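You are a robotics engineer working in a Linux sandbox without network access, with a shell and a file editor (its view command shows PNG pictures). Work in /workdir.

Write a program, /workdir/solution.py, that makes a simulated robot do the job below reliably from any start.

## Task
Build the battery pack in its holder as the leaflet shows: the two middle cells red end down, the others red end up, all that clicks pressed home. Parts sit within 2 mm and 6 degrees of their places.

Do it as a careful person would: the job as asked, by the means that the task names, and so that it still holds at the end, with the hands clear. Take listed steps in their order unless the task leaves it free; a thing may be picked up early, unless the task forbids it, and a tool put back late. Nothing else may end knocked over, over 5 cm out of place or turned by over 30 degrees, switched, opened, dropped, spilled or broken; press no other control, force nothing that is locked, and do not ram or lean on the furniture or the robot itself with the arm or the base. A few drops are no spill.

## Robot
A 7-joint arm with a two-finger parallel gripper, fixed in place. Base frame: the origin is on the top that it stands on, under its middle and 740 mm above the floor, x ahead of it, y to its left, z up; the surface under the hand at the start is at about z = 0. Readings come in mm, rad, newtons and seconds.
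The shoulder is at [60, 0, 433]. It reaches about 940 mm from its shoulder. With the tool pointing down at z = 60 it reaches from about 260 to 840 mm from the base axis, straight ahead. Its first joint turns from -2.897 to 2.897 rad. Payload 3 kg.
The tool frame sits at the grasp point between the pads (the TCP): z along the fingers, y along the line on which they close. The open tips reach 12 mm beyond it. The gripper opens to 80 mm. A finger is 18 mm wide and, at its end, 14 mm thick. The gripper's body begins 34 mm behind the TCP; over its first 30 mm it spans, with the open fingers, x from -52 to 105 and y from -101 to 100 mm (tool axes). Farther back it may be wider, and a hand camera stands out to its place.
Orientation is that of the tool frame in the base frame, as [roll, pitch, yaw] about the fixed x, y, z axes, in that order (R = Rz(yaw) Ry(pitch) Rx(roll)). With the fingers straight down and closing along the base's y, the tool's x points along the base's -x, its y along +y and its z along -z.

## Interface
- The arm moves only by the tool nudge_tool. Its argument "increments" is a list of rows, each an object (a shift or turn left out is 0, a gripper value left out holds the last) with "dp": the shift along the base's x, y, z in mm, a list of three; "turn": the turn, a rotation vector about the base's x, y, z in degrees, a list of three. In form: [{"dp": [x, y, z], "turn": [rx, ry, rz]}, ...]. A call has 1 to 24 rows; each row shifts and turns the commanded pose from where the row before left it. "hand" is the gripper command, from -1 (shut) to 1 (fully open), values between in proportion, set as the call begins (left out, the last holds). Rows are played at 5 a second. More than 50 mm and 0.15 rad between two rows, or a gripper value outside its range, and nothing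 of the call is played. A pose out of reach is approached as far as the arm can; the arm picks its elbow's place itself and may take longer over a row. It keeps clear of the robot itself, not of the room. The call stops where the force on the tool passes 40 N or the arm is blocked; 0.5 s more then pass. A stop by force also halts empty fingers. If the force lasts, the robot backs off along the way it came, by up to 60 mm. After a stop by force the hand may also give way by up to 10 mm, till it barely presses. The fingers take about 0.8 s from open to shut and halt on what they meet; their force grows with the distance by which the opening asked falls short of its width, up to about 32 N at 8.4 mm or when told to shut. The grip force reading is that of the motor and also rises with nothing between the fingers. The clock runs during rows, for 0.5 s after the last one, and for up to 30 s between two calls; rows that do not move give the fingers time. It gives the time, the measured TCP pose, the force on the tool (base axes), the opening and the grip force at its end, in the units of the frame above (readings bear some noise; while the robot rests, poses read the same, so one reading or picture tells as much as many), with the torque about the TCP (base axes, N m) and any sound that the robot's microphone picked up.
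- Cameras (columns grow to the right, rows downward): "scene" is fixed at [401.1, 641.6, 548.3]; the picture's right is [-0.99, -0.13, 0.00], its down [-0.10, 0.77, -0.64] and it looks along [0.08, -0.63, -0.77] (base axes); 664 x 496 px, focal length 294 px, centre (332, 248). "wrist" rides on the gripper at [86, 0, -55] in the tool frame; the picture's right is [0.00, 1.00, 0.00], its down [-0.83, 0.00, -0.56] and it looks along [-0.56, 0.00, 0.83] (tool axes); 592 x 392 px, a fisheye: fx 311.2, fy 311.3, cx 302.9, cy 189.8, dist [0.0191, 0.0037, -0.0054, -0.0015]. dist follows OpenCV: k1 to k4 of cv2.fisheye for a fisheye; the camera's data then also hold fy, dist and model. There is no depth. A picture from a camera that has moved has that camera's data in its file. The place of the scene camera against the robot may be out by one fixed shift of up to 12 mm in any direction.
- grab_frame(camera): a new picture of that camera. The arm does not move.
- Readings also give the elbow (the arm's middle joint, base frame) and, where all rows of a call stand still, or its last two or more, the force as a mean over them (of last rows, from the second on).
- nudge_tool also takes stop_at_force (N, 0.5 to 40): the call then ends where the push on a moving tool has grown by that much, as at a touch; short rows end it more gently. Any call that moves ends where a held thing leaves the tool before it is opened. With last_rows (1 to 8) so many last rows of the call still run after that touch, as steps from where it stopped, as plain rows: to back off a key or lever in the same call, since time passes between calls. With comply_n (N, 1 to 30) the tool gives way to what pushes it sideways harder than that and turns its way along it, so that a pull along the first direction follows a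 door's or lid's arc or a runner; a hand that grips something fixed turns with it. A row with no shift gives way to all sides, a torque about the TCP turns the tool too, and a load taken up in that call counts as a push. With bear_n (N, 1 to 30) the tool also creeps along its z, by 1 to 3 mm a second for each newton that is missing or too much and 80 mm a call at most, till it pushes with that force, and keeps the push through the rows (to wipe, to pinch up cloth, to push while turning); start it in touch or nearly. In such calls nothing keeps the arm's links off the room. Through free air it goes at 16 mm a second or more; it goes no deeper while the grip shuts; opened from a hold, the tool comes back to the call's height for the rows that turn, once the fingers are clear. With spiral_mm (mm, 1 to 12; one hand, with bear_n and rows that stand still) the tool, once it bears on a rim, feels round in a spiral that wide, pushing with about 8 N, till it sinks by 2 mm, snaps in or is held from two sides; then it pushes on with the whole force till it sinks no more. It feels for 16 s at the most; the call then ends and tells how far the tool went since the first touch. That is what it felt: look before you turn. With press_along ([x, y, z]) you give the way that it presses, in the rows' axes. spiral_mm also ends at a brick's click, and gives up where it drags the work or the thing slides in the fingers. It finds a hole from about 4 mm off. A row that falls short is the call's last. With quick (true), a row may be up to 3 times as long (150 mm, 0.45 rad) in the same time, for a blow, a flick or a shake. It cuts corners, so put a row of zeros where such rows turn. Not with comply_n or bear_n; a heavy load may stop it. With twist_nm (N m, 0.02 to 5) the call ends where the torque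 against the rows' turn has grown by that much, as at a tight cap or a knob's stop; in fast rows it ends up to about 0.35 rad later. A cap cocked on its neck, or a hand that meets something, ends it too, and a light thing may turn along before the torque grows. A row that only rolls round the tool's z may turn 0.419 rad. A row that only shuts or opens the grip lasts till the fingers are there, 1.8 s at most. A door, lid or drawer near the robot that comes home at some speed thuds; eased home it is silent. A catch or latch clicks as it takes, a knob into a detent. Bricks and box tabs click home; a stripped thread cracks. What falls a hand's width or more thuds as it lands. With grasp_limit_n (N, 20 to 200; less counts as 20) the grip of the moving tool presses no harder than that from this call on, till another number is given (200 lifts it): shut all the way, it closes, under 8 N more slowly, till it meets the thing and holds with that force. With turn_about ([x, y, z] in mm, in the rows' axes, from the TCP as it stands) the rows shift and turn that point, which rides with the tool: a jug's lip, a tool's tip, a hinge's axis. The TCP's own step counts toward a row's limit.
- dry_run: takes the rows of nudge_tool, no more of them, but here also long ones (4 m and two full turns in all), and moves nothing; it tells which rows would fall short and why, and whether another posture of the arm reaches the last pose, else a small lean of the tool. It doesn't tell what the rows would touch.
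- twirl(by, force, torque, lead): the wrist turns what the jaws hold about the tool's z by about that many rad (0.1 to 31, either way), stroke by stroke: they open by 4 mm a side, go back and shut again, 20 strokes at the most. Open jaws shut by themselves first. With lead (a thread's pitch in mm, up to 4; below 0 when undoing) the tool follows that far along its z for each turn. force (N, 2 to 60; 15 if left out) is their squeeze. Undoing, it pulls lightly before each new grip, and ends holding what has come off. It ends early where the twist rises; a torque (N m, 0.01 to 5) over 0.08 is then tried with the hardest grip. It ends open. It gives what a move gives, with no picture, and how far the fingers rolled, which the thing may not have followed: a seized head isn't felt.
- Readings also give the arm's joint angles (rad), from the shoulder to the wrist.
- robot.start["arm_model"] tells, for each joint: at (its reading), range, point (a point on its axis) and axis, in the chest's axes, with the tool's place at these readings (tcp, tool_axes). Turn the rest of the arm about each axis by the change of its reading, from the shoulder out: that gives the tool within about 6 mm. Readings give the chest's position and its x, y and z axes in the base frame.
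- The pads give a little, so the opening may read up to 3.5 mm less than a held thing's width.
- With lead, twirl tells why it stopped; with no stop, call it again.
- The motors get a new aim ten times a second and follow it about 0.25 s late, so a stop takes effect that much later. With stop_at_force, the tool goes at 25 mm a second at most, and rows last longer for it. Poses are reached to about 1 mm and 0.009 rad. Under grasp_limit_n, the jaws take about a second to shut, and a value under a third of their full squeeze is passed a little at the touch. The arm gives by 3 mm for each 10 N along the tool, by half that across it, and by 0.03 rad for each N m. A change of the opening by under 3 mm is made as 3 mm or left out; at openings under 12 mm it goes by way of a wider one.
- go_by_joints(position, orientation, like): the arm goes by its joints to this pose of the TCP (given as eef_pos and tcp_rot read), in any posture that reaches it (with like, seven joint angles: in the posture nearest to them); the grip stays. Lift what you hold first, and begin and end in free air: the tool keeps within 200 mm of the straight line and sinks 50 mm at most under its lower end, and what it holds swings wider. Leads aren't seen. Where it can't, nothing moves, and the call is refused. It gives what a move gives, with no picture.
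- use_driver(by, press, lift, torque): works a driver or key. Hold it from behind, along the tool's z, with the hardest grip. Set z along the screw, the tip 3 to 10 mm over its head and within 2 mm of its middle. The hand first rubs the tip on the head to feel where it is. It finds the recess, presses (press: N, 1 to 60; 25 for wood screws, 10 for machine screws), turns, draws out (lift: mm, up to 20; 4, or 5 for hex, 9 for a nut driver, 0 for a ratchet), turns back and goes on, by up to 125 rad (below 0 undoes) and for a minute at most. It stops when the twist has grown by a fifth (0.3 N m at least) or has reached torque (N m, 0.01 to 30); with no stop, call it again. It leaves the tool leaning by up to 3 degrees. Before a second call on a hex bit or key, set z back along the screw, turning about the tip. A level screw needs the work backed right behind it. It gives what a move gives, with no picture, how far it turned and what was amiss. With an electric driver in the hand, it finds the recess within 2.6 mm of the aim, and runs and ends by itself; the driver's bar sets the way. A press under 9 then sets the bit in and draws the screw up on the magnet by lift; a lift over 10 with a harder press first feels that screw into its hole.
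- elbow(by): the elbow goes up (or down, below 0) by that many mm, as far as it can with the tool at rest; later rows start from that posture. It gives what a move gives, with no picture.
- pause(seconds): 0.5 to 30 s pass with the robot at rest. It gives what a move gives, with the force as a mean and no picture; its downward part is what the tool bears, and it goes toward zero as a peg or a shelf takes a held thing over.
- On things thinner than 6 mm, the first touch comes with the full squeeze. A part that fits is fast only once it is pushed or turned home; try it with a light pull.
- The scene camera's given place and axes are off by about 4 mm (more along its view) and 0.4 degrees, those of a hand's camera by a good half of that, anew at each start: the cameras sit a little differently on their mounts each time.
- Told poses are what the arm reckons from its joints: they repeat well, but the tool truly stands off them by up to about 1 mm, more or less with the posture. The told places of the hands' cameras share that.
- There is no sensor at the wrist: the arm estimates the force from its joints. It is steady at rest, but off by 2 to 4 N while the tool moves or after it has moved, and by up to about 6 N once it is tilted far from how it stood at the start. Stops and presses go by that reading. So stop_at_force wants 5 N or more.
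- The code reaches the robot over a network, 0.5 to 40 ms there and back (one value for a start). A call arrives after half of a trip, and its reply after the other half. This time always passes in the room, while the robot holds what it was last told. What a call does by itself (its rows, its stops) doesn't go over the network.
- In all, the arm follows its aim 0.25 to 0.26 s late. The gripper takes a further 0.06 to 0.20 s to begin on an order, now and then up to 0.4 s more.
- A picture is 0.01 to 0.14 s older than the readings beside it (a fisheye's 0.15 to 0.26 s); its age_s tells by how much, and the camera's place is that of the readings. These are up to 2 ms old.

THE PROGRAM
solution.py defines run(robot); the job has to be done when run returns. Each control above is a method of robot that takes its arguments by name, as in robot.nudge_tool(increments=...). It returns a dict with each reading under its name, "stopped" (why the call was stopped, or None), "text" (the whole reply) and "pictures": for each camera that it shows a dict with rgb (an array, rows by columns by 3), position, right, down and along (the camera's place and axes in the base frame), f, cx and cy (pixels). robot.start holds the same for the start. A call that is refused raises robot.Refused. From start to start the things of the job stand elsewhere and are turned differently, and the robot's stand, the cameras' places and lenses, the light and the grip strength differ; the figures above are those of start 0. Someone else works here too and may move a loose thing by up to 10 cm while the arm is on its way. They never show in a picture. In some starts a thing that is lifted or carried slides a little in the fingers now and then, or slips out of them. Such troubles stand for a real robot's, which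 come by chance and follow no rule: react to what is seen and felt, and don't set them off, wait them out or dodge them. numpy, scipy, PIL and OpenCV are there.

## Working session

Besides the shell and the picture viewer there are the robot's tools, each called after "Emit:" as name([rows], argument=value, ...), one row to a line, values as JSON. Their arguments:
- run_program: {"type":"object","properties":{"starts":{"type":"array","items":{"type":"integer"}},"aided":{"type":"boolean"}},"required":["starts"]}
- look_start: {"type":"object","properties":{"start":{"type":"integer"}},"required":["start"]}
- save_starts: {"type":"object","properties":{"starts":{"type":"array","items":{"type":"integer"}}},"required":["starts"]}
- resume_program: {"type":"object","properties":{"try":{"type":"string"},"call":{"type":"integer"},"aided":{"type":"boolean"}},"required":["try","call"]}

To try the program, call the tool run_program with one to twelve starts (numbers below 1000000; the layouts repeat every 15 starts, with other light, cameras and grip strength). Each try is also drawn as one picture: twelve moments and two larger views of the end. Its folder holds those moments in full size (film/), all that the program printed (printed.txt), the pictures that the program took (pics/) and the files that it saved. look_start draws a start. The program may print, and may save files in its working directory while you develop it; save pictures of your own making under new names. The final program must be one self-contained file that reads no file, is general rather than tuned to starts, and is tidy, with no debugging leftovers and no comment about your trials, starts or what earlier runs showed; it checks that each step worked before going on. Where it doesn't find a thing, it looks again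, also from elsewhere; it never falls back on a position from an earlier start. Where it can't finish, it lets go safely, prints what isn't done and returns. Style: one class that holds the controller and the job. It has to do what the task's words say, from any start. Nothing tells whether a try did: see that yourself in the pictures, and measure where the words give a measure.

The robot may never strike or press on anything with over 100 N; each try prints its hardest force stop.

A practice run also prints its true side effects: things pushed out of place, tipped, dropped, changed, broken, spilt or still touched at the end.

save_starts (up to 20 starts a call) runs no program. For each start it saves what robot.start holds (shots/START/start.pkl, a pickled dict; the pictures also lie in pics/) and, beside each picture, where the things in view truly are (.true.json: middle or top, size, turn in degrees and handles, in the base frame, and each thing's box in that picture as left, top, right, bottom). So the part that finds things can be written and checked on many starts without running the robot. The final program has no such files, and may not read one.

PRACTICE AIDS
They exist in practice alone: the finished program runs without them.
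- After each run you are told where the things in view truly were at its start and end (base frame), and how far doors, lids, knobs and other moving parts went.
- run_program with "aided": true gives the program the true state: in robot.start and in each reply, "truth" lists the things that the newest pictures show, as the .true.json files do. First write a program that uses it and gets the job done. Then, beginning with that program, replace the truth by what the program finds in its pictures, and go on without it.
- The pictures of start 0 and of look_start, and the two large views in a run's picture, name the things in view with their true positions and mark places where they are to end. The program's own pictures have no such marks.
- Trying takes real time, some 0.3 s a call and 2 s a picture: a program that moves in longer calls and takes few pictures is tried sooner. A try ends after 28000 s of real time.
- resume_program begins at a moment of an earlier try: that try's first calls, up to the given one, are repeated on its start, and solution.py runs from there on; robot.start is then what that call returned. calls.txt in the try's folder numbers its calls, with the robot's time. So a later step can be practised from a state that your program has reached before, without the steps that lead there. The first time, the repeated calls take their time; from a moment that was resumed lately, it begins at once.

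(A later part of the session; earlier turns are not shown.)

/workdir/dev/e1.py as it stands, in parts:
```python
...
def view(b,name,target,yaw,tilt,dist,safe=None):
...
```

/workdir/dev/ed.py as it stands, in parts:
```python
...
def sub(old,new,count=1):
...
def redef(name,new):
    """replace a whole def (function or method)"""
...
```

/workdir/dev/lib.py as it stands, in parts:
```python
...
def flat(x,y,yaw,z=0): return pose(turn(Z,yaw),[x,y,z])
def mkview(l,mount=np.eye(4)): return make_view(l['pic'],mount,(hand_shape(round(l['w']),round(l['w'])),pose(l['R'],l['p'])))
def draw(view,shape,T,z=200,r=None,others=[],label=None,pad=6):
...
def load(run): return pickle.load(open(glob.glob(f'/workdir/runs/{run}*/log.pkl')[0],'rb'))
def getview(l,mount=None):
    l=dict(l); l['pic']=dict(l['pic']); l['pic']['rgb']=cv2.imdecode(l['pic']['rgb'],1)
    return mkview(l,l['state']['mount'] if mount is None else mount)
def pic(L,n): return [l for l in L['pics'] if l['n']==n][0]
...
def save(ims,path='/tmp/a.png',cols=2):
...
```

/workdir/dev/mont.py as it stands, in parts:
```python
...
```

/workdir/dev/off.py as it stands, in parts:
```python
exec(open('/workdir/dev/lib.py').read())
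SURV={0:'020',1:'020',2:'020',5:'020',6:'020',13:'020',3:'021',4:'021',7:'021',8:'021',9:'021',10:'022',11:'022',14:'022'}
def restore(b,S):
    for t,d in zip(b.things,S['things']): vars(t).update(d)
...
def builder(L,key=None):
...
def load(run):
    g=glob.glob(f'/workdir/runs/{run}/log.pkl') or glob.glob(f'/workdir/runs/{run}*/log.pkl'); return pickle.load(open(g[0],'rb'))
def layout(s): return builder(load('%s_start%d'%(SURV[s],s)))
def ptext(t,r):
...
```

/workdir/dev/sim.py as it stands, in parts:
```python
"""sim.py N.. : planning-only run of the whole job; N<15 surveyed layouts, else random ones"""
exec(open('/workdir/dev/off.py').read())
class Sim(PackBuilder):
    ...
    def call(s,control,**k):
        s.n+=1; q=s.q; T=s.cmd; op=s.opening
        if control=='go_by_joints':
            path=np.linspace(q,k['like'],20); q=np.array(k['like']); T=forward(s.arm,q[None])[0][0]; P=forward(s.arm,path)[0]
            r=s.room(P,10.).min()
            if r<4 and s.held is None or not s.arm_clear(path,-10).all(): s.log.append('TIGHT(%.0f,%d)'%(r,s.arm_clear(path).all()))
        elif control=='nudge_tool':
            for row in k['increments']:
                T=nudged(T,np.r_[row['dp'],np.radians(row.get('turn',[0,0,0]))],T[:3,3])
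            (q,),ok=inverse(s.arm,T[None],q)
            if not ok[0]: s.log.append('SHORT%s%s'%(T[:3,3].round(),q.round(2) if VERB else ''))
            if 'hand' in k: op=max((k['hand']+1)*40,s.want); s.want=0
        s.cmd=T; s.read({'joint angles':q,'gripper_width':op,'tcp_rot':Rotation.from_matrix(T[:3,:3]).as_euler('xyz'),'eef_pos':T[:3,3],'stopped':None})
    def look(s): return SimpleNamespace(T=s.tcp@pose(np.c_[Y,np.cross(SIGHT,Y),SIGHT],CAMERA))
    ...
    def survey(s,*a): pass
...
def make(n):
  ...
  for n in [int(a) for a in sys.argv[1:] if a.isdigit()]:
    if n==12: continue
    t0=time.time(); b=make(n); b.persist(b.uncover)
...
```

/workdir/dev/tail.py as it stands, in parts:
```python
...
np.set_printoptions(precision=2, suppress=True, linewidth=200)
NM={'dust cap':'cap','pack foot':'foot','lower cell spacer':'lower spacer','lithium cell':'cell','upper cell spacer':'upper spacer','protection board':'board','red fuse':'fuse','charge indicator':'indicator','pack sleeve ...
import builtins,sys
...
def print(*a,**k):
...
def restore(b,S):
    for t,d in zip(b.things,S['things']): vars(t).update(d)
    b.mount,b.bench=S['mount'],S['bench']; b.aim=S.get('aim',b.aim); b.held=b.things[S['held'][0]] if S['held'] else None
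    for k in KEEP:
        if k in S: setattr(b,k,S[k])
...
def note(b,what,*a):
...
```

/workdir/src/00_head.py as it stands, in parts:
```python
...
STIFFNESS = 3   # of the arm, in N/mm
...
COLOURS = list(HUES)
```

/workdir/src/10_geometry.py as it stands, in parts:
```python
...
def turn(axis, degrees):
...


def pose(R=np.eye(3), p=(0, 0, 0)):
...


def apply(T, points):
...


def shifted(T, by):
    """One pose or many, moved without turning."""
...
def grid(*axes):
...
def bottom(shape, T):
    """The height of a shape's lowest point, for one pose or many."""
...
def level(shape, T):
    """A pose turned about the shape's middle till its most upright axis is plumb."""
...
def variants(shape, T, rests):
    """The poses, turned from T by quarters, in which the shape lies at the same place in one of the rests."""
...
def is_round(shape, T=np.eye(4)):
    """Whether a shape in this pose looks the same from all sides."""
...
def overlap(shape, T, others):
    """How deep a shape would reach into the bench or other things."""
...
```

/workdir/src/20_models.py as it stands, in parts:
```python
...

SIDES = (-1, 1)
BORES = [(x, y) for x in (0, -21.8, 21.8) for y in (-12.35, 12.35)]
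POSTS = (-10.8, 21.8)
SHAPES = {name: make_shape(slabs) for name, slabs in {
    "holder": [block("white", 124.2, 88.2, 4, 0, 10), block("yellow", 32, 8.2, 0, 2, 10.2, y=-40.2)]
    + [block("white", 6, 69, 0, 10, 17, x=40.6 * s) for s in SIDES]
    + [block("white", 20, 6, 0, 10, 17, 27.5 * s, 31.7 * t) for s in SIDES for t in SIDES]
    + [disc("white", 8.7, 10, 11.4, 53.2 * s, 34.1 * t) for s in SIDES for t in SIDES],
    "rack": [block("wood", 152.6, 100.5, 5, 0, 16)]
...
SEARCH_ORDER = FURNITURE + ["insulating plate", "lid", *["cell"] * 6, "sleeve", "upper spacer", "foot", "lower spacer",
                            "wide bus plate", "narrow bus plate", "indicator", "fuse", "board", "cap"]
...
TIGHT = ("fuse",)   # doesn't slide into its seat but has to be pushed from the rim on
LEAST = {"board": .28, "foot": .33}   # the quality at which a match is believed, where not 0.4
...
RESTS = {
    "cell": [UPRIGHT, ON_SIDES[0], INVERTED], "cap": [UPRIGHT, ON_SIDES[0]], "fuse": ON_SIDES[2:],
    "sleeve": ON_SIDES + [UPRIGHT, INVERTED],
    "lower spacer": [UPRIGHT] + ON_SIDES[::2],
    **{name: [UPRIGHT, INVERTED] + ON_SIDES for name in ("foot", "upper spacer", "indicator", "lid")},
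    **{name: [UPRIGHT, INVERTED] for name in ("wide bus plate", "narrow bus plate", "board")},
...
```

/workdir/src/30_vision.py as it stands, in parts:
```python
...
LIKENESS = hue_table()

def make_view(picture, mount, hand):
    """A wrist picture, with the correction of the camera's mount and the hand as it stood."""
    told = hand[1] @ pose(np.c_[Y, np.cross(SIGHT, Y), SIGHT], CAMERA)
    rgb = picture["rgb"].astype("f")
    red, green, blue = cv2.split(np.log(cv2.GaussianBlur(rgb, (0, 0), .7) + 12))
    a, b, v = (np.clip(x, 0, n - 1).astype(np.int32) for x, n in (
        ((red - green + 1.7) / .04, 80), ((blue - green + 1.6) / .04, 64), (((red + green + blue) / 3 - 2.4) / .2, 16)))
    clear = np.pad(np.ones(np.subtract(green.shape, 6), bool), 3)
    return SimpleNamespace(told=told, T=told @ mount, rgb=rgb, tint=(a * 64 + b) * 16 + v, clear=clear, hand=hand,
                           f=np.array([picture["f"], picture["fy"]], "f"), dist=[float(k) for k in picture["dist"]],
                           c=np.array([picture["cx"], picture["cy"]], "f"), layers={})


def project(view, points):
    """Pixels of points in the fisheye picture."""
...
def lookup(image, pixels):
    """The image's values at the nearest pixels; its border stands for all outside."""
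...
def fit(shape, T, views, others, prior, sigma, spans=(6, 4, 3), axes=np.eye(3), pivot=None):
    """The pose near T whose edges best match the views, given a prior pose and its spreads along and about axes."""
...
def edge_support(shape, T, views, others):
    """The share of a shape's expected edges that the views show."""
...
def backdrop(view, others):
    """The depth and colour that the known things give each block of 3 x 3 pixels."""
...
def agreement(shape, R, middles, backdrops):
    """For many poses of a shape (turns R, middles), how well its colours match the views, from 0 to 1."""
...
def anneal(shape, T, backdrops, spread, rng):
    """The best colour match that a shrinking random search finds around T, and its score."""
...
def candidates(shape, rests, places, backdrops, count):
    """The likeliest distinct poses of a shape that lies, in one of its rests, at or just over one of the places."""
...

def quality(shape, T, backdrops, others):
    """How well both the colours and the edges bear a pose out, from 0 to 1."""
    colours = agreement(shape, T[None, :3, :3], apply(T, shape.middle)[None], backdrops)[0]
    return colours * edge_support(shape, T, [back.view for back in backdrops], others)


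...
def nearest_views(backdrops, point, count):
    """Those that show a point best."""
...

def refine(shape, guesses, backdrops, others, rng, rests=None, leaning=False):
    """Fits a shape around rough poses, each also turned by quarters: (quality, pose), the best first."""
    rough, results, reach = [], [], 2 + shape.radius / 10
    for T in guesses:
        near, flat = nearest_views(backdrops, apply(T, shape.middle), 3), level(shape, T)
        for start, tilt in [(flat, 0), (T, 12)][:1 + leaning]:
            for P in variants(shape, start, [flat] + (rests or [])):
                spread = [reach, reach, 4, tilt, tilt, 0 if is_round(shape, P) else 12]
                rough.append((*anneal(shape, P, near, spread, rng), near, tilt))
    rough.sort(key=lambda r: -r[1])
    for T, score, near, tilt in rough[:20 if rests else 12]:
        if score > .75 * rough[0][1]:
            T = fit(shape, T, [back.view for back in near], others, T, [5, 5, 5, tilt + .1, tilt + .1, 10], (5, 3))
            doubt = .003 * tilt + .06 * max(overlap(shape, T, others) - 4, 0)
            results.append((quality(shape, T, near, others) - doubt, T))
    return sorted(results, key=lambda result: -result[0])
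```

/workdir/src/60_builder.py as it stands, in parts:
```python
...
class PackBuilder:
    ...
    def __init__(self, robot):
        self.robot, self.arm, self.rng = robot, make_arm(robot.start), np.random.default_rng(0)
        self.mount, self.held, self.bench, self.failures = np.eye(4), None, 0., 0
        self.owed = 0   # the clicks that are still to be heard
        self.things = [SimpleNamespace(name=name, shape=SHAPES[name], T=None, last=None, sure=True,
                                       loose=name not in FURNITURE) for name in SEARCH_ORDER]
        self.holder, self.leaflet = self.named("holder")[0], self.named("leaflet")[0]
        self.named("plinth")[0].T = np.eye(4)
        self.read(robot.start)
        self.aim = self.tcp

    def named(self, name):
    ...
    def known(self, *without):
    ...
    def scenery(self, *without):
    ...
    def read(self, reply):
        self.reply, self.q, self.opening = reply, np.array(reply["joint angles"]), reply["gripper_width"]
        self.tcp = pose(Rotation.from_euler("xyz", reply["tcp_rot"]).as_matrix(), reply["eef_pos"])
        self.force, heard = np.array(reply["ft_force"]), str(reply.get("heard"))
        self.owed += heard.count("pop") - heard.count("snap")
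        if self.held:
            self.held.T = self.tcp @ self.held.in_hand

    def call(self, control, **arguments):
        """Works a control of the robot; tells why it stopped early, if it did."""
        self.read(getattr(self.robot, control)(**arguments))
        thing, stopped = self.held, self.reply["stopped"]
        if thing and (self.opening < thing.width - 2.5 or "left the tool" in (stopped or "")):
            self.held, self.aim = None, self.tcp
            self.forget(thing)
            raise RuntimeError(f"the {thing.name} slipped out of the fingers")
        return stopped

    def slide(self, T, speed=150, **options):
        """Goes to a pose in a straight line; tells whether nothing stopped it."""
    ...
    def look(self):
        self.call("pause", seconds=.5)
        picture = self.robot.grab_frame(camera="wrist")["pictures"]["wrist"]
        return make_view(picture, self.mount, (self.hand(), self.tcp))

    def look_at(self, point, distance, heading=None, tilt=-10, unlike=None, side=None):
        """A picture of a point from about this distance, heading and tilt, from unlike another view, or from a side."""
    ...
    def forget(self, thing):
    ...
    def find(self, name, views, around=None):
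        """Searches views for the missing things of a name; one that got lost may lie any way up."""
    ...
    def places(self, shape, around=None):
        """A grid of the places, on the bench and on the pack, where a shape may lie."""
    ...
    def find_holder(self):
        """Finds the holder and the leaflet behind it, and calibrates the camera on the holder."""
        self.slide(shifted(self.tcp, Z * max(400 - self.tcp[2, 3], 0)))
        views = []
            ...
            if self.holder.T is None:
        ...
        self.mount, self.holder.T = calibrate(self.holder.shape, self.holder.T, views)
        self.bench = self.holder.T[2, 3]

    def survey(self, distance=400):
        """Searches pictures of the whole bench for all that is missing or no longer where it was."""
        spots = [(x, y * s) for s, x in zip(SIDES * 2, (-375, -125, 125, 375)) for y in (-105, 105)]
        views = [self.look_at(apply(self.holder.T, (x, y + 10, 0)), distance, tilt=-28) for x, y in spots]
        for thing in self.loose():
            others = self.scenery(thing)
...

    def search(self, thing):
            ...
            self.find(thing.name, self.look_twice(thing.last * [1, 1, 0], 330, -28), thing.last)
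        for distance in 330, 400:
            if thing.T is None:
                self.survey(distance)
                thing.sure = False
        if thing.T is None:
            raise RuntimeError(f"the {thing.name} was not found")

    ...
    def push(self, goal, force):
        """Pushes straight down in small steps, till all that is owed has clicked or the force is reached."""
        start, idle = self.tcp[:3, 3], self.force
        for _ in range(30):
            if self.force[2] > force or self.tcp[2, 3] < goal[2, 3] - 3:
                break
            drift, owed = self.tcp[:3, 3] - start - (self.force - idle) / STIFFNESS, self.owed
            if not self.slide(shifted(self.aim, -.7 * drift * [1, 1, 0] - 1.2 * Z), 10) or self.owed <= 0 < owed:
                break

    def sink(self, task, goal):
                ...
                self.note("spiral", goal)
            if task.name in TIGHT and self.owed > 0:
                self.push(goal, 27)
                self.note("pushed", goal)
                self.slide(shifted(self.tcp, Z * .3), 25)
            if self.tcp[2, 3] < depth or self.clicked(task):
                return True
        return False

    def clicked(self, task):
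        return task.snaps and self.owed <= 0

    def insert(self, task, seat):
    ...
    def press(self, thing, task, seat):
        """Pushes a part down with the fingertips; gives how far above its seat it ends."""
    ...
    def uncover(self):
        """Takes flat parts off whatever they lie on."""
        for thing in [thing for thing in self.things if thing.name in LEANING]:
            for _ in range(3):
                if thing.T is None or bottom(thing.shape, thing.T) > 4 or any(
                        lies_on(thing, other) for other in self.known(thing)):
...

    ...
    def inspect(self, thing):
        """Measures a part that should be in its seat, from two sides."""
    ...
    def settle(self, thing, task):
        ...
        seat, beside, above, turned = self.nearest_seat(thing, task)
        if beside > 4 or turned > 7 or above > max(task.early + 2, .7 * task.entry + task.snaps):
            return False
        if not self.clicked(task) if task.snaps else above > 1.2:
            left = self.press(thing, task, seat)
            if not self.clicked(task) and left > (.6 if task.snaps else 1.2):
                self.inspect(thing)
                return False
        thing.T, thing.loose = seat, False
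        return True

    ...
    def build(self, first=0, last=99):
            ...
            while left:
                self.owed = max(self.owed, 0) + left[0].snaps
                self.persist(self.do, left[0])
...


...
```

```bash
cd /workdir; cat > /tmp/e.py <<'E'
exec(open('/workdir/dev/ed.py').read())
sub('''        self.owed = 0   # the clicks that are still to be heard
''','''        self.clicked = False   # whether the part of the present step was heard to go home
''')
sub('''        self.owed += heard.count("pop") - heard.count("snap")
''','''        if "snap" in heard or "pop" in heard:
            self.clicked = heard.rfind("snap") > heard.rfind("pop")
''')
sub('''till all that is owed has clicked or the force is reached''','''till the part clicks or the force is reached''')
sub('''            if self.force[2] > force or self.tcp[2, 3] < goal[2, 3] - 3:
                break
            drift, owed = self.tcp[:3, 3] - start - (self.force - idle) / STIFFNESS, self.owed
            if not self.slide(shifted(self.aim, -.7 * drift * [1, 1, 0] - 1.2 * Z), 10) or self.owed <= 0 < owed:
                break
''','''            drift = self.tcp[:3, 3] - start - (self.force - idle) / STIFFNESS
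            if (self.clicked or self.force[2] > force or self.tcp[2, 3] < goal[2, 3] - 3
                    or not self.slide(shifted(self.aim, -.7 * drift * [1, 1, 0] - 1.2 * Z), 10)):
                return
''')
sub('''            if task.name in TIGHT and self.owed > 0:
                self.push(goal, 27)
                self.note("pushed", goal)
                self.slide(shifted(self.tcp, Z * .3), 25)
            if self.tcp[2, 3] < depth or self.clicked(task):
                return True
        return False

    def clicked(self, task):
        return task.snaps and self.owed <= 0
''','''            if task.name in TIGHT:
                self.push(goal, 27)
                self.note("pushed", goal)
                self.slide(self.tcp, 25)
            if self.tcp[2, 3] < depth or self.clicked:
                return True
        return False
''')
sub('''        if beside > 4 or turned > 7 or above > max(task.early + 2, .7 * task.entry + task.snaps):
            return False
        if not self.clicked(task) if task.snaps else above > 1.2:
            left = self.press(thing, task, seat)
            if not self.clicked(task) and left > (.6 if task.snaps else 1.2):
                self.inspect(thing)
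                return False
''','''        if not self.clicked:
            if beside > 4 or turned > 7 or above > max(task.early + 2, .7 * task.entry + task.snaps):
                return False
            if task.snaps or above > 1.2:
                if self.press(thing, task, seat) > (.6 if task.snaps else 1.2) and not self.clicked:
                    self.inspect(thing)
                    return False
''')
sub("self.owed = max(self.owed, 0) + left[0].snaps","self.clicked = False")
E
python /tmp/e.py; sed -i "s/^KEEP=.*/KEEP=()/" dev/tail.py
cat > /tmp/t.py <<'E'
exec(open('/workdir/dev/off.py').read())
L=load('023_start29'); b=builder(L,(65,'survey'))
ns=[l['n'] for l in L['pics'] if 37<l['n']<=93]; views=[getview(pic(L,n)) for n in ns]
tr=[t for l in L['pics'] for t in l['truth'] if 'protection' in t['name']][0]; print(tr)
sh=SHAPES['board']; others=b.scenery(); T=pose(turn(Z,tr['yaw']),[*tr['centre'][:2],b.bench])
for vs in views[:8],views[8:]:
    backs=[backdrop(v,others) for v in vs]; near=nearest_views(backs,T[:3,3],3)
    P=fit(sh,T,[k.view for k in near],others,T,[3,3,1,.1,.1,3],(5,3))
    print('agree',agreement(sh,P[None,:3,:3],apply(P,sh.middle)[None],near),'edges',edge_support(sh,P,[k.view for k in near],others))
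    g=candidates(sh,RESTS['board'][:1],b.places(sh),backs,3); print([x[:3,3].round() for x in g])
    print([(round(q,2),x[:3,3].round()) for q,x in refine(sh,g,backs,others,b.rng,None,True)[:3]])
ims=[]
for k in near: ims+= [draw(k.view,sh,P,400,others=others,r=45)]
save(ims,cols=3)
k=near[0]; 
for nm,pts in (('pcb',[[0,10,1.6],[8,-15,1.6],[-20,15,1.6],[12,10,1.6]]),('bench',[[0,30,0],[0,-30,0],[40,0,0]]),('chip',[[5.6,0,7],[-12.5,16,3.3],[18.7,-16,3.3]]),('gold',[[-10.8,5.5,1.8],[21.8,-5.5,1.8]])):
    c=np.log(lookup(k.view.rgb,project(k.view,apply(P,pts)))+12); print(nm,np.c_[c[:,0]-c[:,1],c[:,2]-c[:,1],c.mean(1)].round(2).tolist(), LIKENESS[lookup(k.view.tint,project(k.view,apply(P,pts))),COLOURS.index(nm)])
E
timeout 300 python /tmp/t.py
```

```text
{'name': 'protection board', 'centre': [595.0, 59.0, 5.0], 'size': [62.0, 44.0, 10.0], 'yaw': 164.0, 'tilt': 0, 'foot_top_z': [0.0, 10.0]}
agree [0.43] edges 0.6555786605182776
[array([409., 197.,  12.]), array([283., 109.,  12.]), array([220., 122.,  12.])]
[(np.float64(0.1), array([404., 201.,  16.])), (np.float64(0.1), array([246., 119.,   5.])), (np.float64(0.06), array([262., 107.,  17.]))]
agree [0.42] edges 0.6908336043739696
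[array([321., 159.,  12.]), array([258.,  96.,  12.]), array([409., 209.,  12.])]
[(np.float64(0.09), array([322., 162.,  13.])), (np.float64(0.09), array([263.,  97.,  13.])), (np.float64(0.08), array([415., 209.,  15.]))]
pcb [[-0.75, -0.46000000834465027, 3.8399999141693115], [-0.6800000071525574, -0.41999998688697815, 4.099999904632568], [-0.550000011920929, -0.3400000035762787, 3.940000057220459], [-0.8100000023841858, -0.44999998807907104, 3.880000114440918]] [0.99 1.   0.99 1.  ]
bench [[-0.6000000238418579, -0.3499999940395355, 4.0], [-0.6100000143051147, -0.3199999928474426, 4.170000076293945], [-0.7300000190734863, -0.3499999940395355, 3.9800000190734863]] [0.27 0.32 0.48]
chip [[0.0, -0.019999999552965164, 3.75], [-0.10000000149011612, -0.05000000074505806, 3.740000009536743], [-0.07000000029802322, -0.09000000357627869, 3.799999952316284]] [0.98 0.93 0.81]
gold [[-0.05000000074505806, -0.49000000953674316, 4.199999809265137], [0.0, -0.5299999713897705, 4.320000171661377]] [0.95 0.99]
```

View /tmp/a.png

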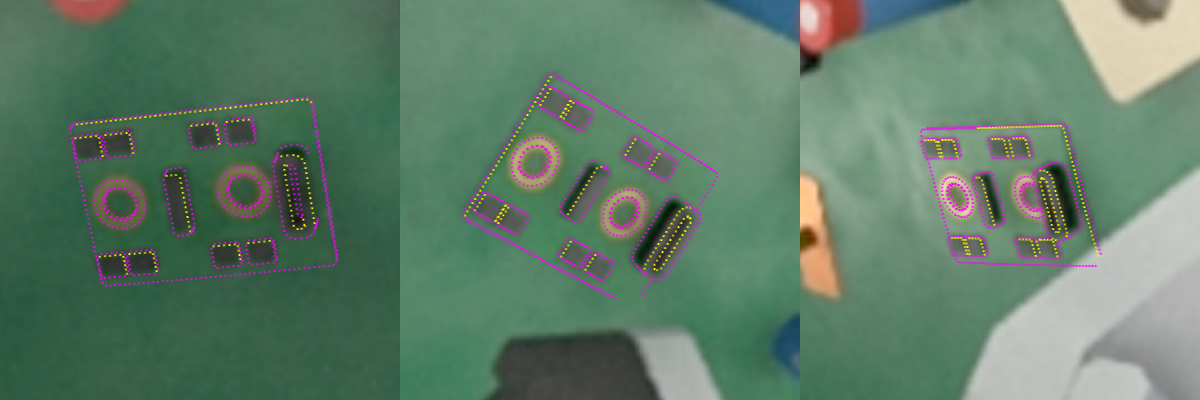

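```bash
cd /workdir; cat > /tmp/t.py <<'E'
exec(open('/workdir/dev/off.py').read())
import os
for d in sorted(glob.glob('/workdir/runs/02[0-3]*')):
    run=os.path.basename(d); L=load(run)
    S=[l['state'] for l in L['pics'] if l['n']>60][0]; H=[t['T'] for t in S['things'] if t['name']=='holder'][0]
    if H is None: continue
    W,B,V=[],[],[]
    for l in L['pics'][4:16]:
        v=getview(l,S['mount']); lg=np.log(cv2.GaussianBlur(v.rgb,(0,0),.7)+12); t=np.dstack([lg[...,0]-lg[...,1],lg[...,2]-lg[...,1],lg.mean(2)])
        w=lookup(t,project(v,apply(H,grid([-57,-50,50,57],range(-25,26,5),[10])))); W.append(np.median(w,0))
        g=t.reshape(-1,3); g=g[(g[:,0]<-.55)&(g[:,0]>-.75)&(g[:,1]<0)]; B.append(np.median(g,0) if len(g) else B[-1])
    print(run,'white',np.median(W,0).round(3),'sd',np.std(W[:6],0).round(3),'bench',np.median(B,0).round(2),'sd',np.std(B,0).round(2))
E
timeout 500 python /tmp/t.py
```

```text
020_start0 white [-0.01  0.03  5.17] sd [0.01 0.01 0.27] bench [-0.66 -0.28  4.29] sd [0.01 0.   0.06]
020_start1 white [-0.07  0.05  5.15] sd [0.01 0.01 0.33] bench [-0.66 -0.23  4.33] sd [0.01 0.   0.09]
020_start13 white [-0.02  0.05  4.98] sd [0.   0.01 0.22] bench [-0.66 -0.25  4.27] sd [0.01 0.01 0.08]
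020_start2 white [-0.02  0.03  5.24] sd [0.01 0.01 0.25] bench [-0.66 -0.27  4.36] sd [0.01 0.   0.06]
020_start5 white [-0.04  0.02  5.28] sd [0.01 0.01 0.2 ] bench [-0.66 -0.28  4.45] sd [0.01 0.   0.07]
020_start6 white [-0.05  0.03  5.39] sd [0.02 0.02 0.28] bench [-0.66 -0.25  4.41] sd [0.01 0.01 0.11]
021_start3 white [-0.04  0.02  5.16] sd [0.01 0.01 0.32] bench [-0.66 -0.28  4.27] sd [0.01 0.   0.11]
021_start4 white [-0.05  0.04  5.13] sd [0.01 0.01 0.23] bench [-0.66 -0.25  4.33] sd [0.02 0.   0.1 ]
021_start7 white [-0.01 -0.01  4.99] sd [0.01 0.01 0.15] bench [-0.66 -0.31  4.17] sd [0.01 0.   0.07]
021_start8 white [-0.04  0.02  5.17] sd [0.01 0.01 0.34] bench [-0.66 -0.28  4.32] sd [0.01 0.01 0.09]
021_start9 white [-0.05  0.05  5.12] sd [0.01 0.01 0.23] bench [-0.66 -0.23  4.22] sd [0.01 0.   0.06]
022_start10 white [-0.05  0.05  5.12] sd [0.01 0.01 0.26] bench [-0.66 -0.24  4.33] sd [0.01 0.   0.06]
022_start11 white [0.01 0.02 5.3 ] sd [0.01 0.01 0.29] bench [-0.65 -0.28  4.34] sd [0.01 0.   0.1 ]Traceback (most recent call last):
  File "/tmp/t.py", line 5, in <module>
    S=[l['state'] for l in L['pics'] if l['n']>60][0]; H=[t['T'] for t in S['things'] if t['name']=='holder'][0]
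      ~~~~~~~~~~~~~~~~~~~~~~~~~~~~~~~~~~~~~~~~~~~~^^^
IndexError: list index out of range
```

```bash
cd /workdir; sed -i "s/glob.glob('\/workdir\/runs\/02\[0-3\]\*')/glob.glob('\/workdir\/runs\/023*')+glob.glob('\/workdir\/runs\/022_start14')/" /tmp/t.py; timeout 500 python /tmp/t.py; cat dev/par.sh; cat dev/scan.py | head -30
```

```text
022_start14 white [-0.05  0.02  5.19] sd [0.01 0.01 0.22] bench [-0.65 -0.27  4.26] sd [0.01 0.   0.09]
023_start17 white [-0.03  0.02  5.06] sd [0.01 0.01 0.21] bench [-0.66 -0.27  4.25] sd [0.01 0.01 0.07]
023_start19 white [-0.04  0.04  5.04] sd [0.01 0.01 0.29] bench [-0.65 -0.26  4.11] sd [0.01 0.   0.1 ]
023_start27 white [-0.06  0.04  5.13] sd [0.01 0.02 0.32] bench [-0.66 -0.24  4.41] sd [0.01 0.   0.1 ]
023_start29 white [-0.   -0.02  5.18] sd [0.01 0.   0.32] bench [-0.66 -0.33  4.35] sd [0.01 0.   0.11]
#!/bin/bash
# par.sh script "args1" "args2"
export OMP_NUM_THREADS=1 OPENBLAS_NUM_THREADS=1
timeout ${T:-500} python $1 $2 > /tmp/o1 2>&1 & timeout ${T:-500} python $1 $3 > /tmp/o2 2>&1; wait; cat /tmp/o1 /tmp/o2 | cut -c1-${W:-330}
exec(open('/workdir/dev/lib.py').read())
rng=np.random.default_rng(0)
REST={'sleeve':[turn(X,-90)],'fuse':[turn(Y,-90)]}
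for s in map(int,sys.argv[1:]):
    L=pickle.load(open(f'runs/009_start{s}/log.pkl','rb')); V=[mkview(l) for l in L[1:10]]; ims=[]
    truth=list({(t['name'],tuple(t['centre'])):t for l in L for t in l['truth']}.values())
    t0=time.time(); sh=SHAPES['holder']; others=[(SHAPES['plinth'],np.eye(4))]
    B=[backdrop(v,others) for v in V[:3]]
    P=grid(np.arange(100,850,18),np.arange(-700,700,18)); P=P[(norm(P,axis=1)>280)&(norm(P,axis=1)<800)]
    q,H=refine(sh,candidates(sh,[np.eye(3)],P,B,3),B,others,rng)[0]
    mount,(H,)=calibrate([(sh,H)],V,np.eye(4)); print('start',s,'holder',H[:3,3],q,mount[:3,3],np.degrees(rotvec(mount[:3,:3])),time.time()-t0)
    others.append((sh,H)); B=[backdrop(v,others) for v in V]
    sh=SHAPES['leaflet']; T=H@pose(turn(X,-28.5),[0,255,0]); T,sc=anneal(sh,T,B,[50,50,0,0,0,5],rng); T=fit(sh,T,V,others,T,[20,20,3,2,2,5],(10,6,4))
    D=inv(H)@T; print('leaflet',D[:3,3],np.degrees(rotvec(D[:3,:3])),sc,edge_support(sh,T,V,others)); others.append((sh,T))
    for name in ['rack','tray','insulating plate','lid','cell','upper spacer','sleeve','foot','lower spacer','wide bus plate','narrow bus plate','indicator','fuse','board','cap']:
        t0=time.time(); sh=SHAPES[name]; B=[backdrop(v,others) for v in V]; st=np.clip(np.sort(sh.high-sh.low)[1]/3.5,5,18)
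        P=grid(np.arange(-520,520,st),np.arange(-225,280,st)); P=apply(H,np.c_[P,0*P[:,0]])[:,:2]; n=6 if name=='cell' else 1
        C=candidates(sh,REST.get(name,[np.eye(3)]),P,B,2*n+1); t1=time.time()
        A=refine(sh,C,B,others,rng,name in('fuse','board')); Rs=[]; out=''
        for q,T in A:
            if all(norm(apply(T,sh.middle)-apply(U,sh.middle))>12 or (n==1 and angle(T,U)>60) for U,_ in Rs): Rs.append((T,q))
        for T,q in Rs[:n]:
            c=apply(T,sh.middle); tr=[t for t in truth if NM[t['name']]==name]; out+=' %.2f'%q
            if tr:
                t=min(tr,key=lambda t:norm(t['centre']-c)); ax=T[:3,0] if name!='fuse' else T[:3,1]; dy=(np.degrees(np.arctan2(ax[1],ax[0]))-t['yaw']-90*(name=='fuse')+180)%360-180
                out+=' d=%s'%(c-t['centre']).round().astype(int)+('' if name=='cell' else ' dyaw %.0f tilt %.0f/%.0f'%(dy,np.degrees(np.arccos(T[2,2])),t['tilt']))
            v=nearest_views(B,c,1)[0].view; ims.append(draw(v,sh,T,160,others=others,label=name[:8]+' %.2f'%q))
        rest=[(round(float(q),2),int(norm(apply(T,sh.middle)-apply(Rs[0][0],sh.middle))),int(angle(T,Rs[0][0]))) for T,q in Rs[n:]]
        print('%-16s'%name,out,'| next',rest[:3],'t %.1f %.1f'%(t1-t0,time.time()-t1)); others+=[(sh,T) for T,q in Rs[:n]]
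    mont(ims,10,f'/tmp/s{s}.png')
```

```bash
cd /workdir; cat > /tmp/e.py <<'E'
exec(open('/workdir/dev/ed.py').read())
sub('''def make_view(picture, mount, hand):
    """A wrist picture, with the correction of the camera's mount and the hand as it stood."""''','''def make_view(picture, mount, gains, hand):
    """A wrist picture, with the corrections of the camera's mount and colours, and the hand as it stood."""''')
sub('''    rgb = picture["rgb"].astype("f")
''','''    rgb = (picture["rgb"] * gains).astype("f")
''')
sub('''def quality(shape''','''def white_balance(holder, views):
    """The gains for red, green and blue that give the white of the holder its usual tint."""
    spots = apply(holder, grid([-57, -50, 50, 57], range(-25, 26, 5), [10]))
    whites = np.vstack([lookup(view.rgb, project(view, spots)) for view in views]) + 1
    return np.clip([.963, 1, 1.033] / np.median(whites / whites[:, 1:2], 0), .85, 1.15)


def quality(shape''')
sub("make_view(picture, self.mount, (","make_view(picture, self.mount, self.gains, (")
sub("        self.mount, self.held, self.bench, self.failures = np.eye(4), None, 0., 0\n","        self.mount, self.gains, self.held, self.bench, self.failures = np.eye(4), np.ones(3), None, 0., 0\n")
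sub("        self.bench = self.holder.T[2, 3]\n","        self.bench, self.gains = self.holder.T[2, 3], self.gains * white_balance(self.holder.T, views)\n")
E
python /tmp/e.py; sed -i "s/^KEEP=.*/KEEP=('gains',)/" dev/tail.py
python - <<'E'
import re
s=open('/workdir/dev/lib.py').read()
s=s.replace("def mkview(l,mount=np.eye(4)): return make_view(l['pic'],mount,(","def mkview(l,mount=np.eye(4),gains=np.ones(3)): return make_view(l['pic'],mount,gains,(")
s=s.replace("def getview(l,mount=None):","def getview(l,mount=None,gains=None):").replace("return mkview(l,l['state']['mount'] if mount is None else mount)","return mkview(l,l['state']['mount'] if mount is None else mount,l['state'].get('gains',np.ones(3)) if gains is None else gains)")
open('/workdir/dev/lib.py','w').write(s)
s=open('/workdir/dev/off.py').read()
s=s.replace("    b.mount,b.bench=","    b.gains=S.get('gains',np.ones(3)); b.mount,b.bench=").replace("14:'022'}","14:'022'}\nALL=['%s_start%d'%(r,s) for s,r in SURV.items()]+['023_start%d'%s for s in (27,17,19,29)]")
open('/workdir/dev/off.py','w').write(s)
E
cat > dev/surv.py <<'E'
"""surv.py RUN.. | i.. : redo the first survey offline and compare with truth"""
exec(open('/workdir/dev/off.py').read())
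NM['dust cap']='cap'; NM['cell board']='rack'; NM['parts board']='tray'
for a in sys.argv[1:]:
    run=ALL[int(a)] if a.isdigit() and len(a)<3 else a
    L=load(run); n0=min(k[0] for k in L['states'] if k[1]=='survey'); b=builder(L,(n0,'survey')); t0=time.time()
    b.gains=white_balance(b.holder.T,[getview(l,b.mount,np.ones(3)) for l in L['pics'] if l['n']<=n0])
    ls=[l for l in L['pics'] if l['n']>n0][:8]; views=[getview(l,b.mount,b.gains) for l in ls]
    truth=[t for l in ls for t in l['truth'] or []]
    for name in dict.fromkeys(SEARCH_ORDER): b.find(name,views)
    out=[]
    for t in b.things[4:]:
        if t.T is None: out.append('%s:MISSING'%t.name); continue
        c=apply(t.T,t.shape.middle); others=b.scenery(t); q=quality(t.shape,t.T,nearest_views([backdrop(v,others) for v in views],c,3),others)
        tr=[u for u in truth if NM.get(u['name'],u['name'])==t.name]; d=min([norm(c-u['centre']) for u in tr],default=0)
        if q<LEAST.get(t.name,.4)+.12 or d>4 or t.name=='board': out.append('%s:%.2f%s'%(t.name,q,' OFF %.0f'%d if d>4 else ''))
    print(run,'%.0fs'%(time.time()-t0),b.gains,' | '.join(out),flush=True)
E
T=560 dev/par.sh dev/surv.py "17 10 9 0 1 2 3 4 5" "6 7 8 11 12 13 14 15 16"
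```

```text
023_start29 39s [0.96 1.   1.06] board:0.47
021_start9 38s [1.02 1.   0.98] upper spacer:0.52 OFF 6 | foot:0.41 OFF 22 | board:0.38
021_start8 36s [1.01 1.   1.01] board:0.57
020_start0 40s [0.97 1.   1.01] board:0.58
020_start1 33s [1.04 1.   0.98] board:0.54
020_start2 38s [0.98 1.   1.01] board:0.42 | cap:MISSING
020_start5 39s [0.99 1.   1.02] board:0.46
020_start6 31s [1.01 1.   1.  ] cell:0.44 OFF 12 | cell:0.48 OFF 11 | board:0.46
020_start13 36s [0.98 1.   0.97] tray:0.49 | foot:0.44 OFF 22 | board:0.57
021_start3 42s [1.   1.   1.01] board:0.58 | cap:MISSING
021_start4 36s [1.01 1.   0.99] board:0.42
021_start7 39s [0.97 1.   1.04] board:0.56
022_start10 35s [1.01 1.   0.98] board:0.41
022_start11 35s [0.95 1.   1.01] board:0.43
022_start14 39s [1.02 1.   1.01] board:0.49
023_start27 41s [1.03 1.   1.01] board:0.51
023_start17 35s [0.99 1.   1.01] board:0.46
023_start19 36s [1.   1.   0.99] board:0.45
```

```bash
cd /workdir; cat > /tmp/t.py <<'E'
exec(open('/workdir/dev/off.py').read())
NM['dust cap']='cap'
ims=[]
for run,name in (('021_start9','foot'),('020_start6','cell'),('020_start2','cap')):
    L=load(run); n0=min(k[0] for k in L['states'] if k[1]=='survey'); b=builder(L,(n0,'survey'))
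    b.gains=white_balance(b.holder.T,[getview(l,b.mount,np.ones(3)) for l in L['pics'] if l['n']<=n0])
    ls=[l for l in L['pics'] if l['n']>n0][:8]; views=[getview(l,b.mount,b.gains) for l in ls]
    truth=[t for l in ls for t in l['truth'] or []]
    for nm in dict.fromkeys(SEARCH_ORDER):
        b.find(nm,views)
        if nm==name: break
    if name=='cap':
        t=b.named('cap')[0]; t.T=[u['T'] for u in L['end']['things'] if u['name']=='cap'][0]; print(t.T)
    else: t=max(b.named(name),key=lambda t:min(norm(apply(t.T,t.shape.middle)-u['centre']) for u in truth if NM.get(u['name'])==name))
    others=b.scenery(t); backs=[backdrop(v,others) for v in views]; near=nearest_views(backs,apply(t.T,t.shape.middle),3)
    print(run,t.T[:3,3],t.T[2,:3],quality(t.shape,t.T,near,others))
    if name!='cap':
        u=min([u for u in truth if NM.get(u['name'])==name],key=lambda u:norm(u['centre']-apply(t.T,t.shape.middle))); print(u)
        P=shifted(t.T,u['centre']-apply(t.T,t.shape.middle)); P=fit(t.shape,P,[k.view for k in near],others,P,[3,3,3,.1,.1,5],(5,3)); print('true q',quality(t.shape,P,near,others))
    print([g[:3,3].round() for g in candidates(t.shape,RESTS[name][:1],b.places(t.shape),backs,3)])
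    ims+=[draw(k.view,t.shape,t.T,330,others=others,r=55) for k in near]; ims+=[ims[0]*0]*(-len(ims)%3)
save(ims,cols=3)
E
timeout 400 python /tmp/t.py
```

```text
021_start9 [450.87  52.37  -1.08] [0. 0. 1.] 0.4087767668232613
{'name': 'pack foot', 'centre': [442.0, 72.0, 6.0], 'size': [74.0, 56.0, 11.0], 'yaw': -66.0, 'tilt': 0, 'foot_top_z': [0.0, 11.0]}
true q 0.7178264366566155
[array([452.,  50.,  -0.]), array([430.,  95.,  -0.]), array([ 214., -256.,   12.])]
020_start6 [ 292.45 -133.85   12.38] [-0. -0.  1.] 0.43949684108935355
{'name': 'lithium cell', 'centre': [292.0, -136.0, 33.0], 'size': [18.0, 18.0, 65.0], 'yaw': 109.0, 'tilt': 0, 'foot_top_z': [0.0, 65.0]}
true q 0.6390875602967847
[array([ 293., -138.,    0.]), array([ 288., -128.,   12.]), array([ 304., -133.,   12.])]
[[   0.      1.     -0.    474.92]
 [  -1.      0.      0.   -310.74]
 [   0.      0.      1.     -5.92]
 [   0.      0.      0.      1.  ]]
020_start2 [ 474.92 -310.74   -5.92] [0. 0. 1.] 0.6519577582441488
[array([204., -36.,  -0.]), array([1079.,  136.,   12.]), array([1064.,  131.,   12.])]
```

View /tmp/a.png

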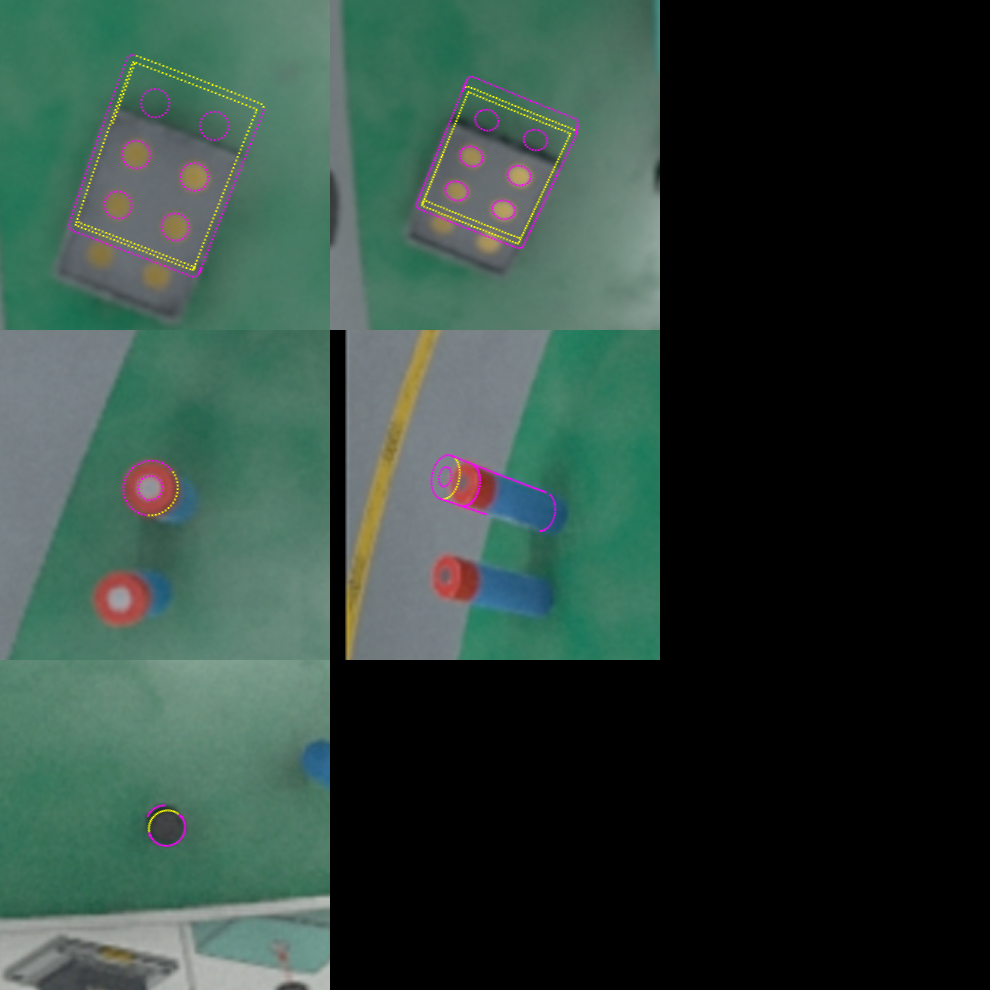

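```bash
cd /workdir; cat > /tmp/e.py <<'E'
exec(open('/workdir/dev/ed.py').read())
redef('refine','''
def refine(shape, guesses, backdrops, others, rng, rests=None, leaning=False):
    """Fits a shape around rough poses, each also turned by quarters: (quality, pose), the best first."""
    def judged(T, near, tilt):
        T = fit(shape, T, [back.view for back in near], others, T, [5, 5, 5, tilt + .1, tilt + .1, 10], (5, 3))
        doubt = .003 * tilt + .06 * max(overlap(shape, T, others) - 4, 0)
        return quality(shape, T, near, others) - doubt, T, near, tilt

    rough, reach = [], 2 + shape.radius / 10
    for T in guesses:
        near, flat = nearest_views(backdrops, apply(T, shape.middle), 3), level(shape, T)
        for start, tilt in [(flat, 0), (T, 12)][:1 + leaning]:
            for P in variants(shape, start, [flat] + (rests or [])):
                spread = [reach, reach, 4, tilt, tilt, 0 if is_round(shape, P) else 12]
                rough.append((*anneal(shape, P, near, spread, rng), near, tilt))
    rough.sort(key=lambda r: -r[1])
    results = [judged(T, near, tilt) for T, score, near, tilt in rough[:20 if rests else 12] if score > .75 * rough[0][1]]
    results += [judged(shifted(T, -Z * bottom(shape, T)), near, tilt)
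                for _, T, near, tilt in results if not tilt and not -3 < bottom(shape, T) < 5]
    if results and shape.radius > 35:   # rows of bores also match one pitch further on
        _, T, near, tilt = max(results, key=lambda result: result[0])
        results += [judged(T @ pose(p=X * PITCH * side), near, tilt) for side in SIDES]
    return sorted((result[:2] for result in results), key=lambda result: -result[0])
''')
sub('''SIDES = (-1, 1)
BORES = [(x, y) for x in (0, -21.8, 21.8) for y in (-12.35, 12.35)]
POSTS = (-10.8, 21.8)''','''SIDES, PITCH = (-1, 1), 21.8
BORES = [(x, y) for x in (0, -PITCH, PITCH) for y in (-12.35, 12.35)]
POSTS = (-10.8, PITCH)''')
sub('''    def survey(self, distance=400):
        """Searches pictures of the whole bench for all that is missing or no longer where it was."""
        spots = [(x, y * s) for s, x in zip(SIDES * 2, (-375, -125, 125, 375)) for y in (-105, 105)]
        views = [self.look_at(apply(self.holder.T, (x, y + 10, 0)), distance, tilt=-28) for x, y in spots]
''','''    def survey(self, close=False):
        """Searches pictures of the whole bench for all that is missing or no longer where it was."""
        xs, ys = (range(-400, 401, 200), (-150, 10, 170)) if close else (range(-375, 376, 250), (-95, 115))
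        spots = [(x, y, 0) for k, x in enumerate(xs) for y in ys[::SIDES[k % 2]]]
        spots = apply(self.holder.T, spots + self.rng.uniform(-30, 30, (len(spots), 3)) * [close, close, 0])
        views = [self.look_at(spot, 330 if close else 400, tilt=-28) for spot in spots]
''')
sub('''        for distance in 330, 400:
            if thing.T is None:
                self.survey(distance)
                thing.sure = False
''','''        for close in False, True:
            if thing.T is None:
                self.survey(close)
''')
sub('''        """Takes flat parts off whatever they lie on."""
''','''        """Takes flat parts off whatever they lie on."""
        if any(thing.T is None for thing in self.things):
            self.survey(close=True)
''')
sub('''        self.forget(thing)
        if thing.last is not None:''','''        self.forget(thing)
        thing.sure = False
        if thing.last is not None:''')
E
python /tmp/e.py; sed -i "s/'stopped':None})/'stopped':None,'ft_force':[0,0,0]})/" dev/sim.py; T=280 dev/par.sh dev/surv.py "10 5 6" "9 4 17"; grep -n "lies_on\|def uncover" src/*.py | head
```

```text
021_start9 40s [1.02 1.   0.98] upper spacer:0.52 | board:0.38
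020_start13 36s [0.98 1.   0.97] tray:0.49 | board:0.57
021_start3 40s [1.   1.   1.01] board:0.58 | cap:MISSING
021_start8 38s [1.01 1.   1.01] board:0.57
020_start6 31s [1.01 1.   1.  ] board:0.46
023_start29 36s [0.96 1.   1.06] board:0.47
src/20_models.py:3:def lies_on(thing, other):
src/60_builder.py:570:        return [other for other in self.loose(thing) if not lies_on(thing, other)]
src/60_builder.py:581:    def uncover(self):
src/60_builder.py:588:                        lies_on(thing, other) for other in self.known(thing)):
```

```bash
cd /workdir; sed -i "s/def layout(s): return builder(load('%s_start%d'%(SURV\[s\],s)))/def layout(s): return builder(load('%s_start%d'%(SURV[s],s) if s!=12 else '023_start27'))/" dev/off.py; sed -i 's/    if n==12: continue//' dev/sim.py; T=570 dev/par.sh dev/sim.py "0 1 2 3 5 6 12" "7 8 9 10 11 13 14"
```

```text
0 lifts 25 51s board cell cell cell cell cell insulati !!no way was found to take the fuse sleeve
1 lifts 31 68s board cell cell cell cell cell cell cell upper_sp insulati fuse sleeve sleeve
2 lifts 27 58s lower_sp cell cell cell cell cell upper_sp board sleeve
3 lifts 35 61s fuse board cell cell cell cell cell insulati fuse fuse fuse fuse fuse fuse fuse fuse !!the fuse is not in its place sleeve sleeve
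5 lifts 31 70s lower_sp fuse cell cell cell cell cell upper_sp wide_bus insulati fuse indicato sleeve
6 lifts 30 73s fuse board cell cell cell cell cell cell cell upper_sp insulati !!no way was found to take the indicator sleeve sleeve
12 lifts 31 72s board cell cell cell cell cell cell upper_sp wide_bus insulati fuse sleeve cap
7 lifts 31 63s fuse board lower_sp cell cell cell cell cell cell upper_sp fuse fuse sleeve TIGHT(-4,1)
8 lifts 30 72s board cell cell cell cell cell cell cell insulati fuse sleeve sleeve SHORT[ 476. -210.   22.] SHORT[ 475. -210.   17.] SHORT[ 475. -210.   17.]
9 lifts 25 65s !!no way was found to take the fuse cell cell cell cell wide_bus narrow_b !!no way was found to take the fuse sleeve sleeve
10 lifts 27 57s cell cell cell cell cell insulati fuse sleeve lid
11 lifts 29 62s foot cell cell cell cell cell cell upper_sp insulati fuse sleeve
13 lifts 32 87s fuse board foot cell cell cell cell cell cell cell cell insulati fuse sleeve
14 lifts 29 82s foot cell cell cell cell cell insulati fuse sleeve sleeve cap
```

```bash
cd /workdir; cat > dev/map.py <<'E'
"""map.py N.. : top views of surveyed layouts (or fail states fN) in the base frame"""
import sys; args=sys.argv[1:]; sys.argv=['x']
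exec(open('/workdir/dev/sim.py').read())
o=dict(a.split('=') for a in args if '=' in a); ims=[]
for a in args:
    if '=' in a: continue
    a,_,nm=a.partition(':'); b=make(int(a.lstrip('f')))
    if a[0]=='f': restore(b,pickle.load(open('/tmp/fail%s.pkl'%a[1:],'rb')))
    c=b.named(nm)[0].T[:3,3] if nm else b.holder.T[:3,3]; R=float(o.get('r',150 if nm else 480)); N=int(o.get('n',600)); im=np.full((N,N,3),40,'uint8')
    for t in sorted(b.known(),key=lambda t:t.T[2,3]):
        P=apply(t.T,t.shape.skin); P=P[np.argsort(P[:,2])]; col=cv2.applyColorMap(np.clip(P[:,2]*5,0,255).astype('uint8'),cv2.COLORMAP_JET)[:,0,::-1]
        for p,k in zip(((P-c)[:,:2]*[1,-1]/R+1)*N/2,col): cv2.circle(im,(int(p[0]),int(p[1])),1,k.tolist(),-1)
        p=((t.T[:3,3]-c)[:2]*[1,-1]/R+1)*N/2; cv2.putText(im,t.name[:5],(int(p[0]),int(p[1])-12),0,.4,(255,255,255),1)
    cv2.putText(im,'%s %s'%(a,c.round()),(3,14),0,.5,(255,255,255),1); ims.append(im)
save(ims,cols=min(2,len(ims)))
E
timeout 200 python dev/map.py f0:fuse 9:fuse f6:indicator f3:fuse r=130
```

```text
(no output)
```

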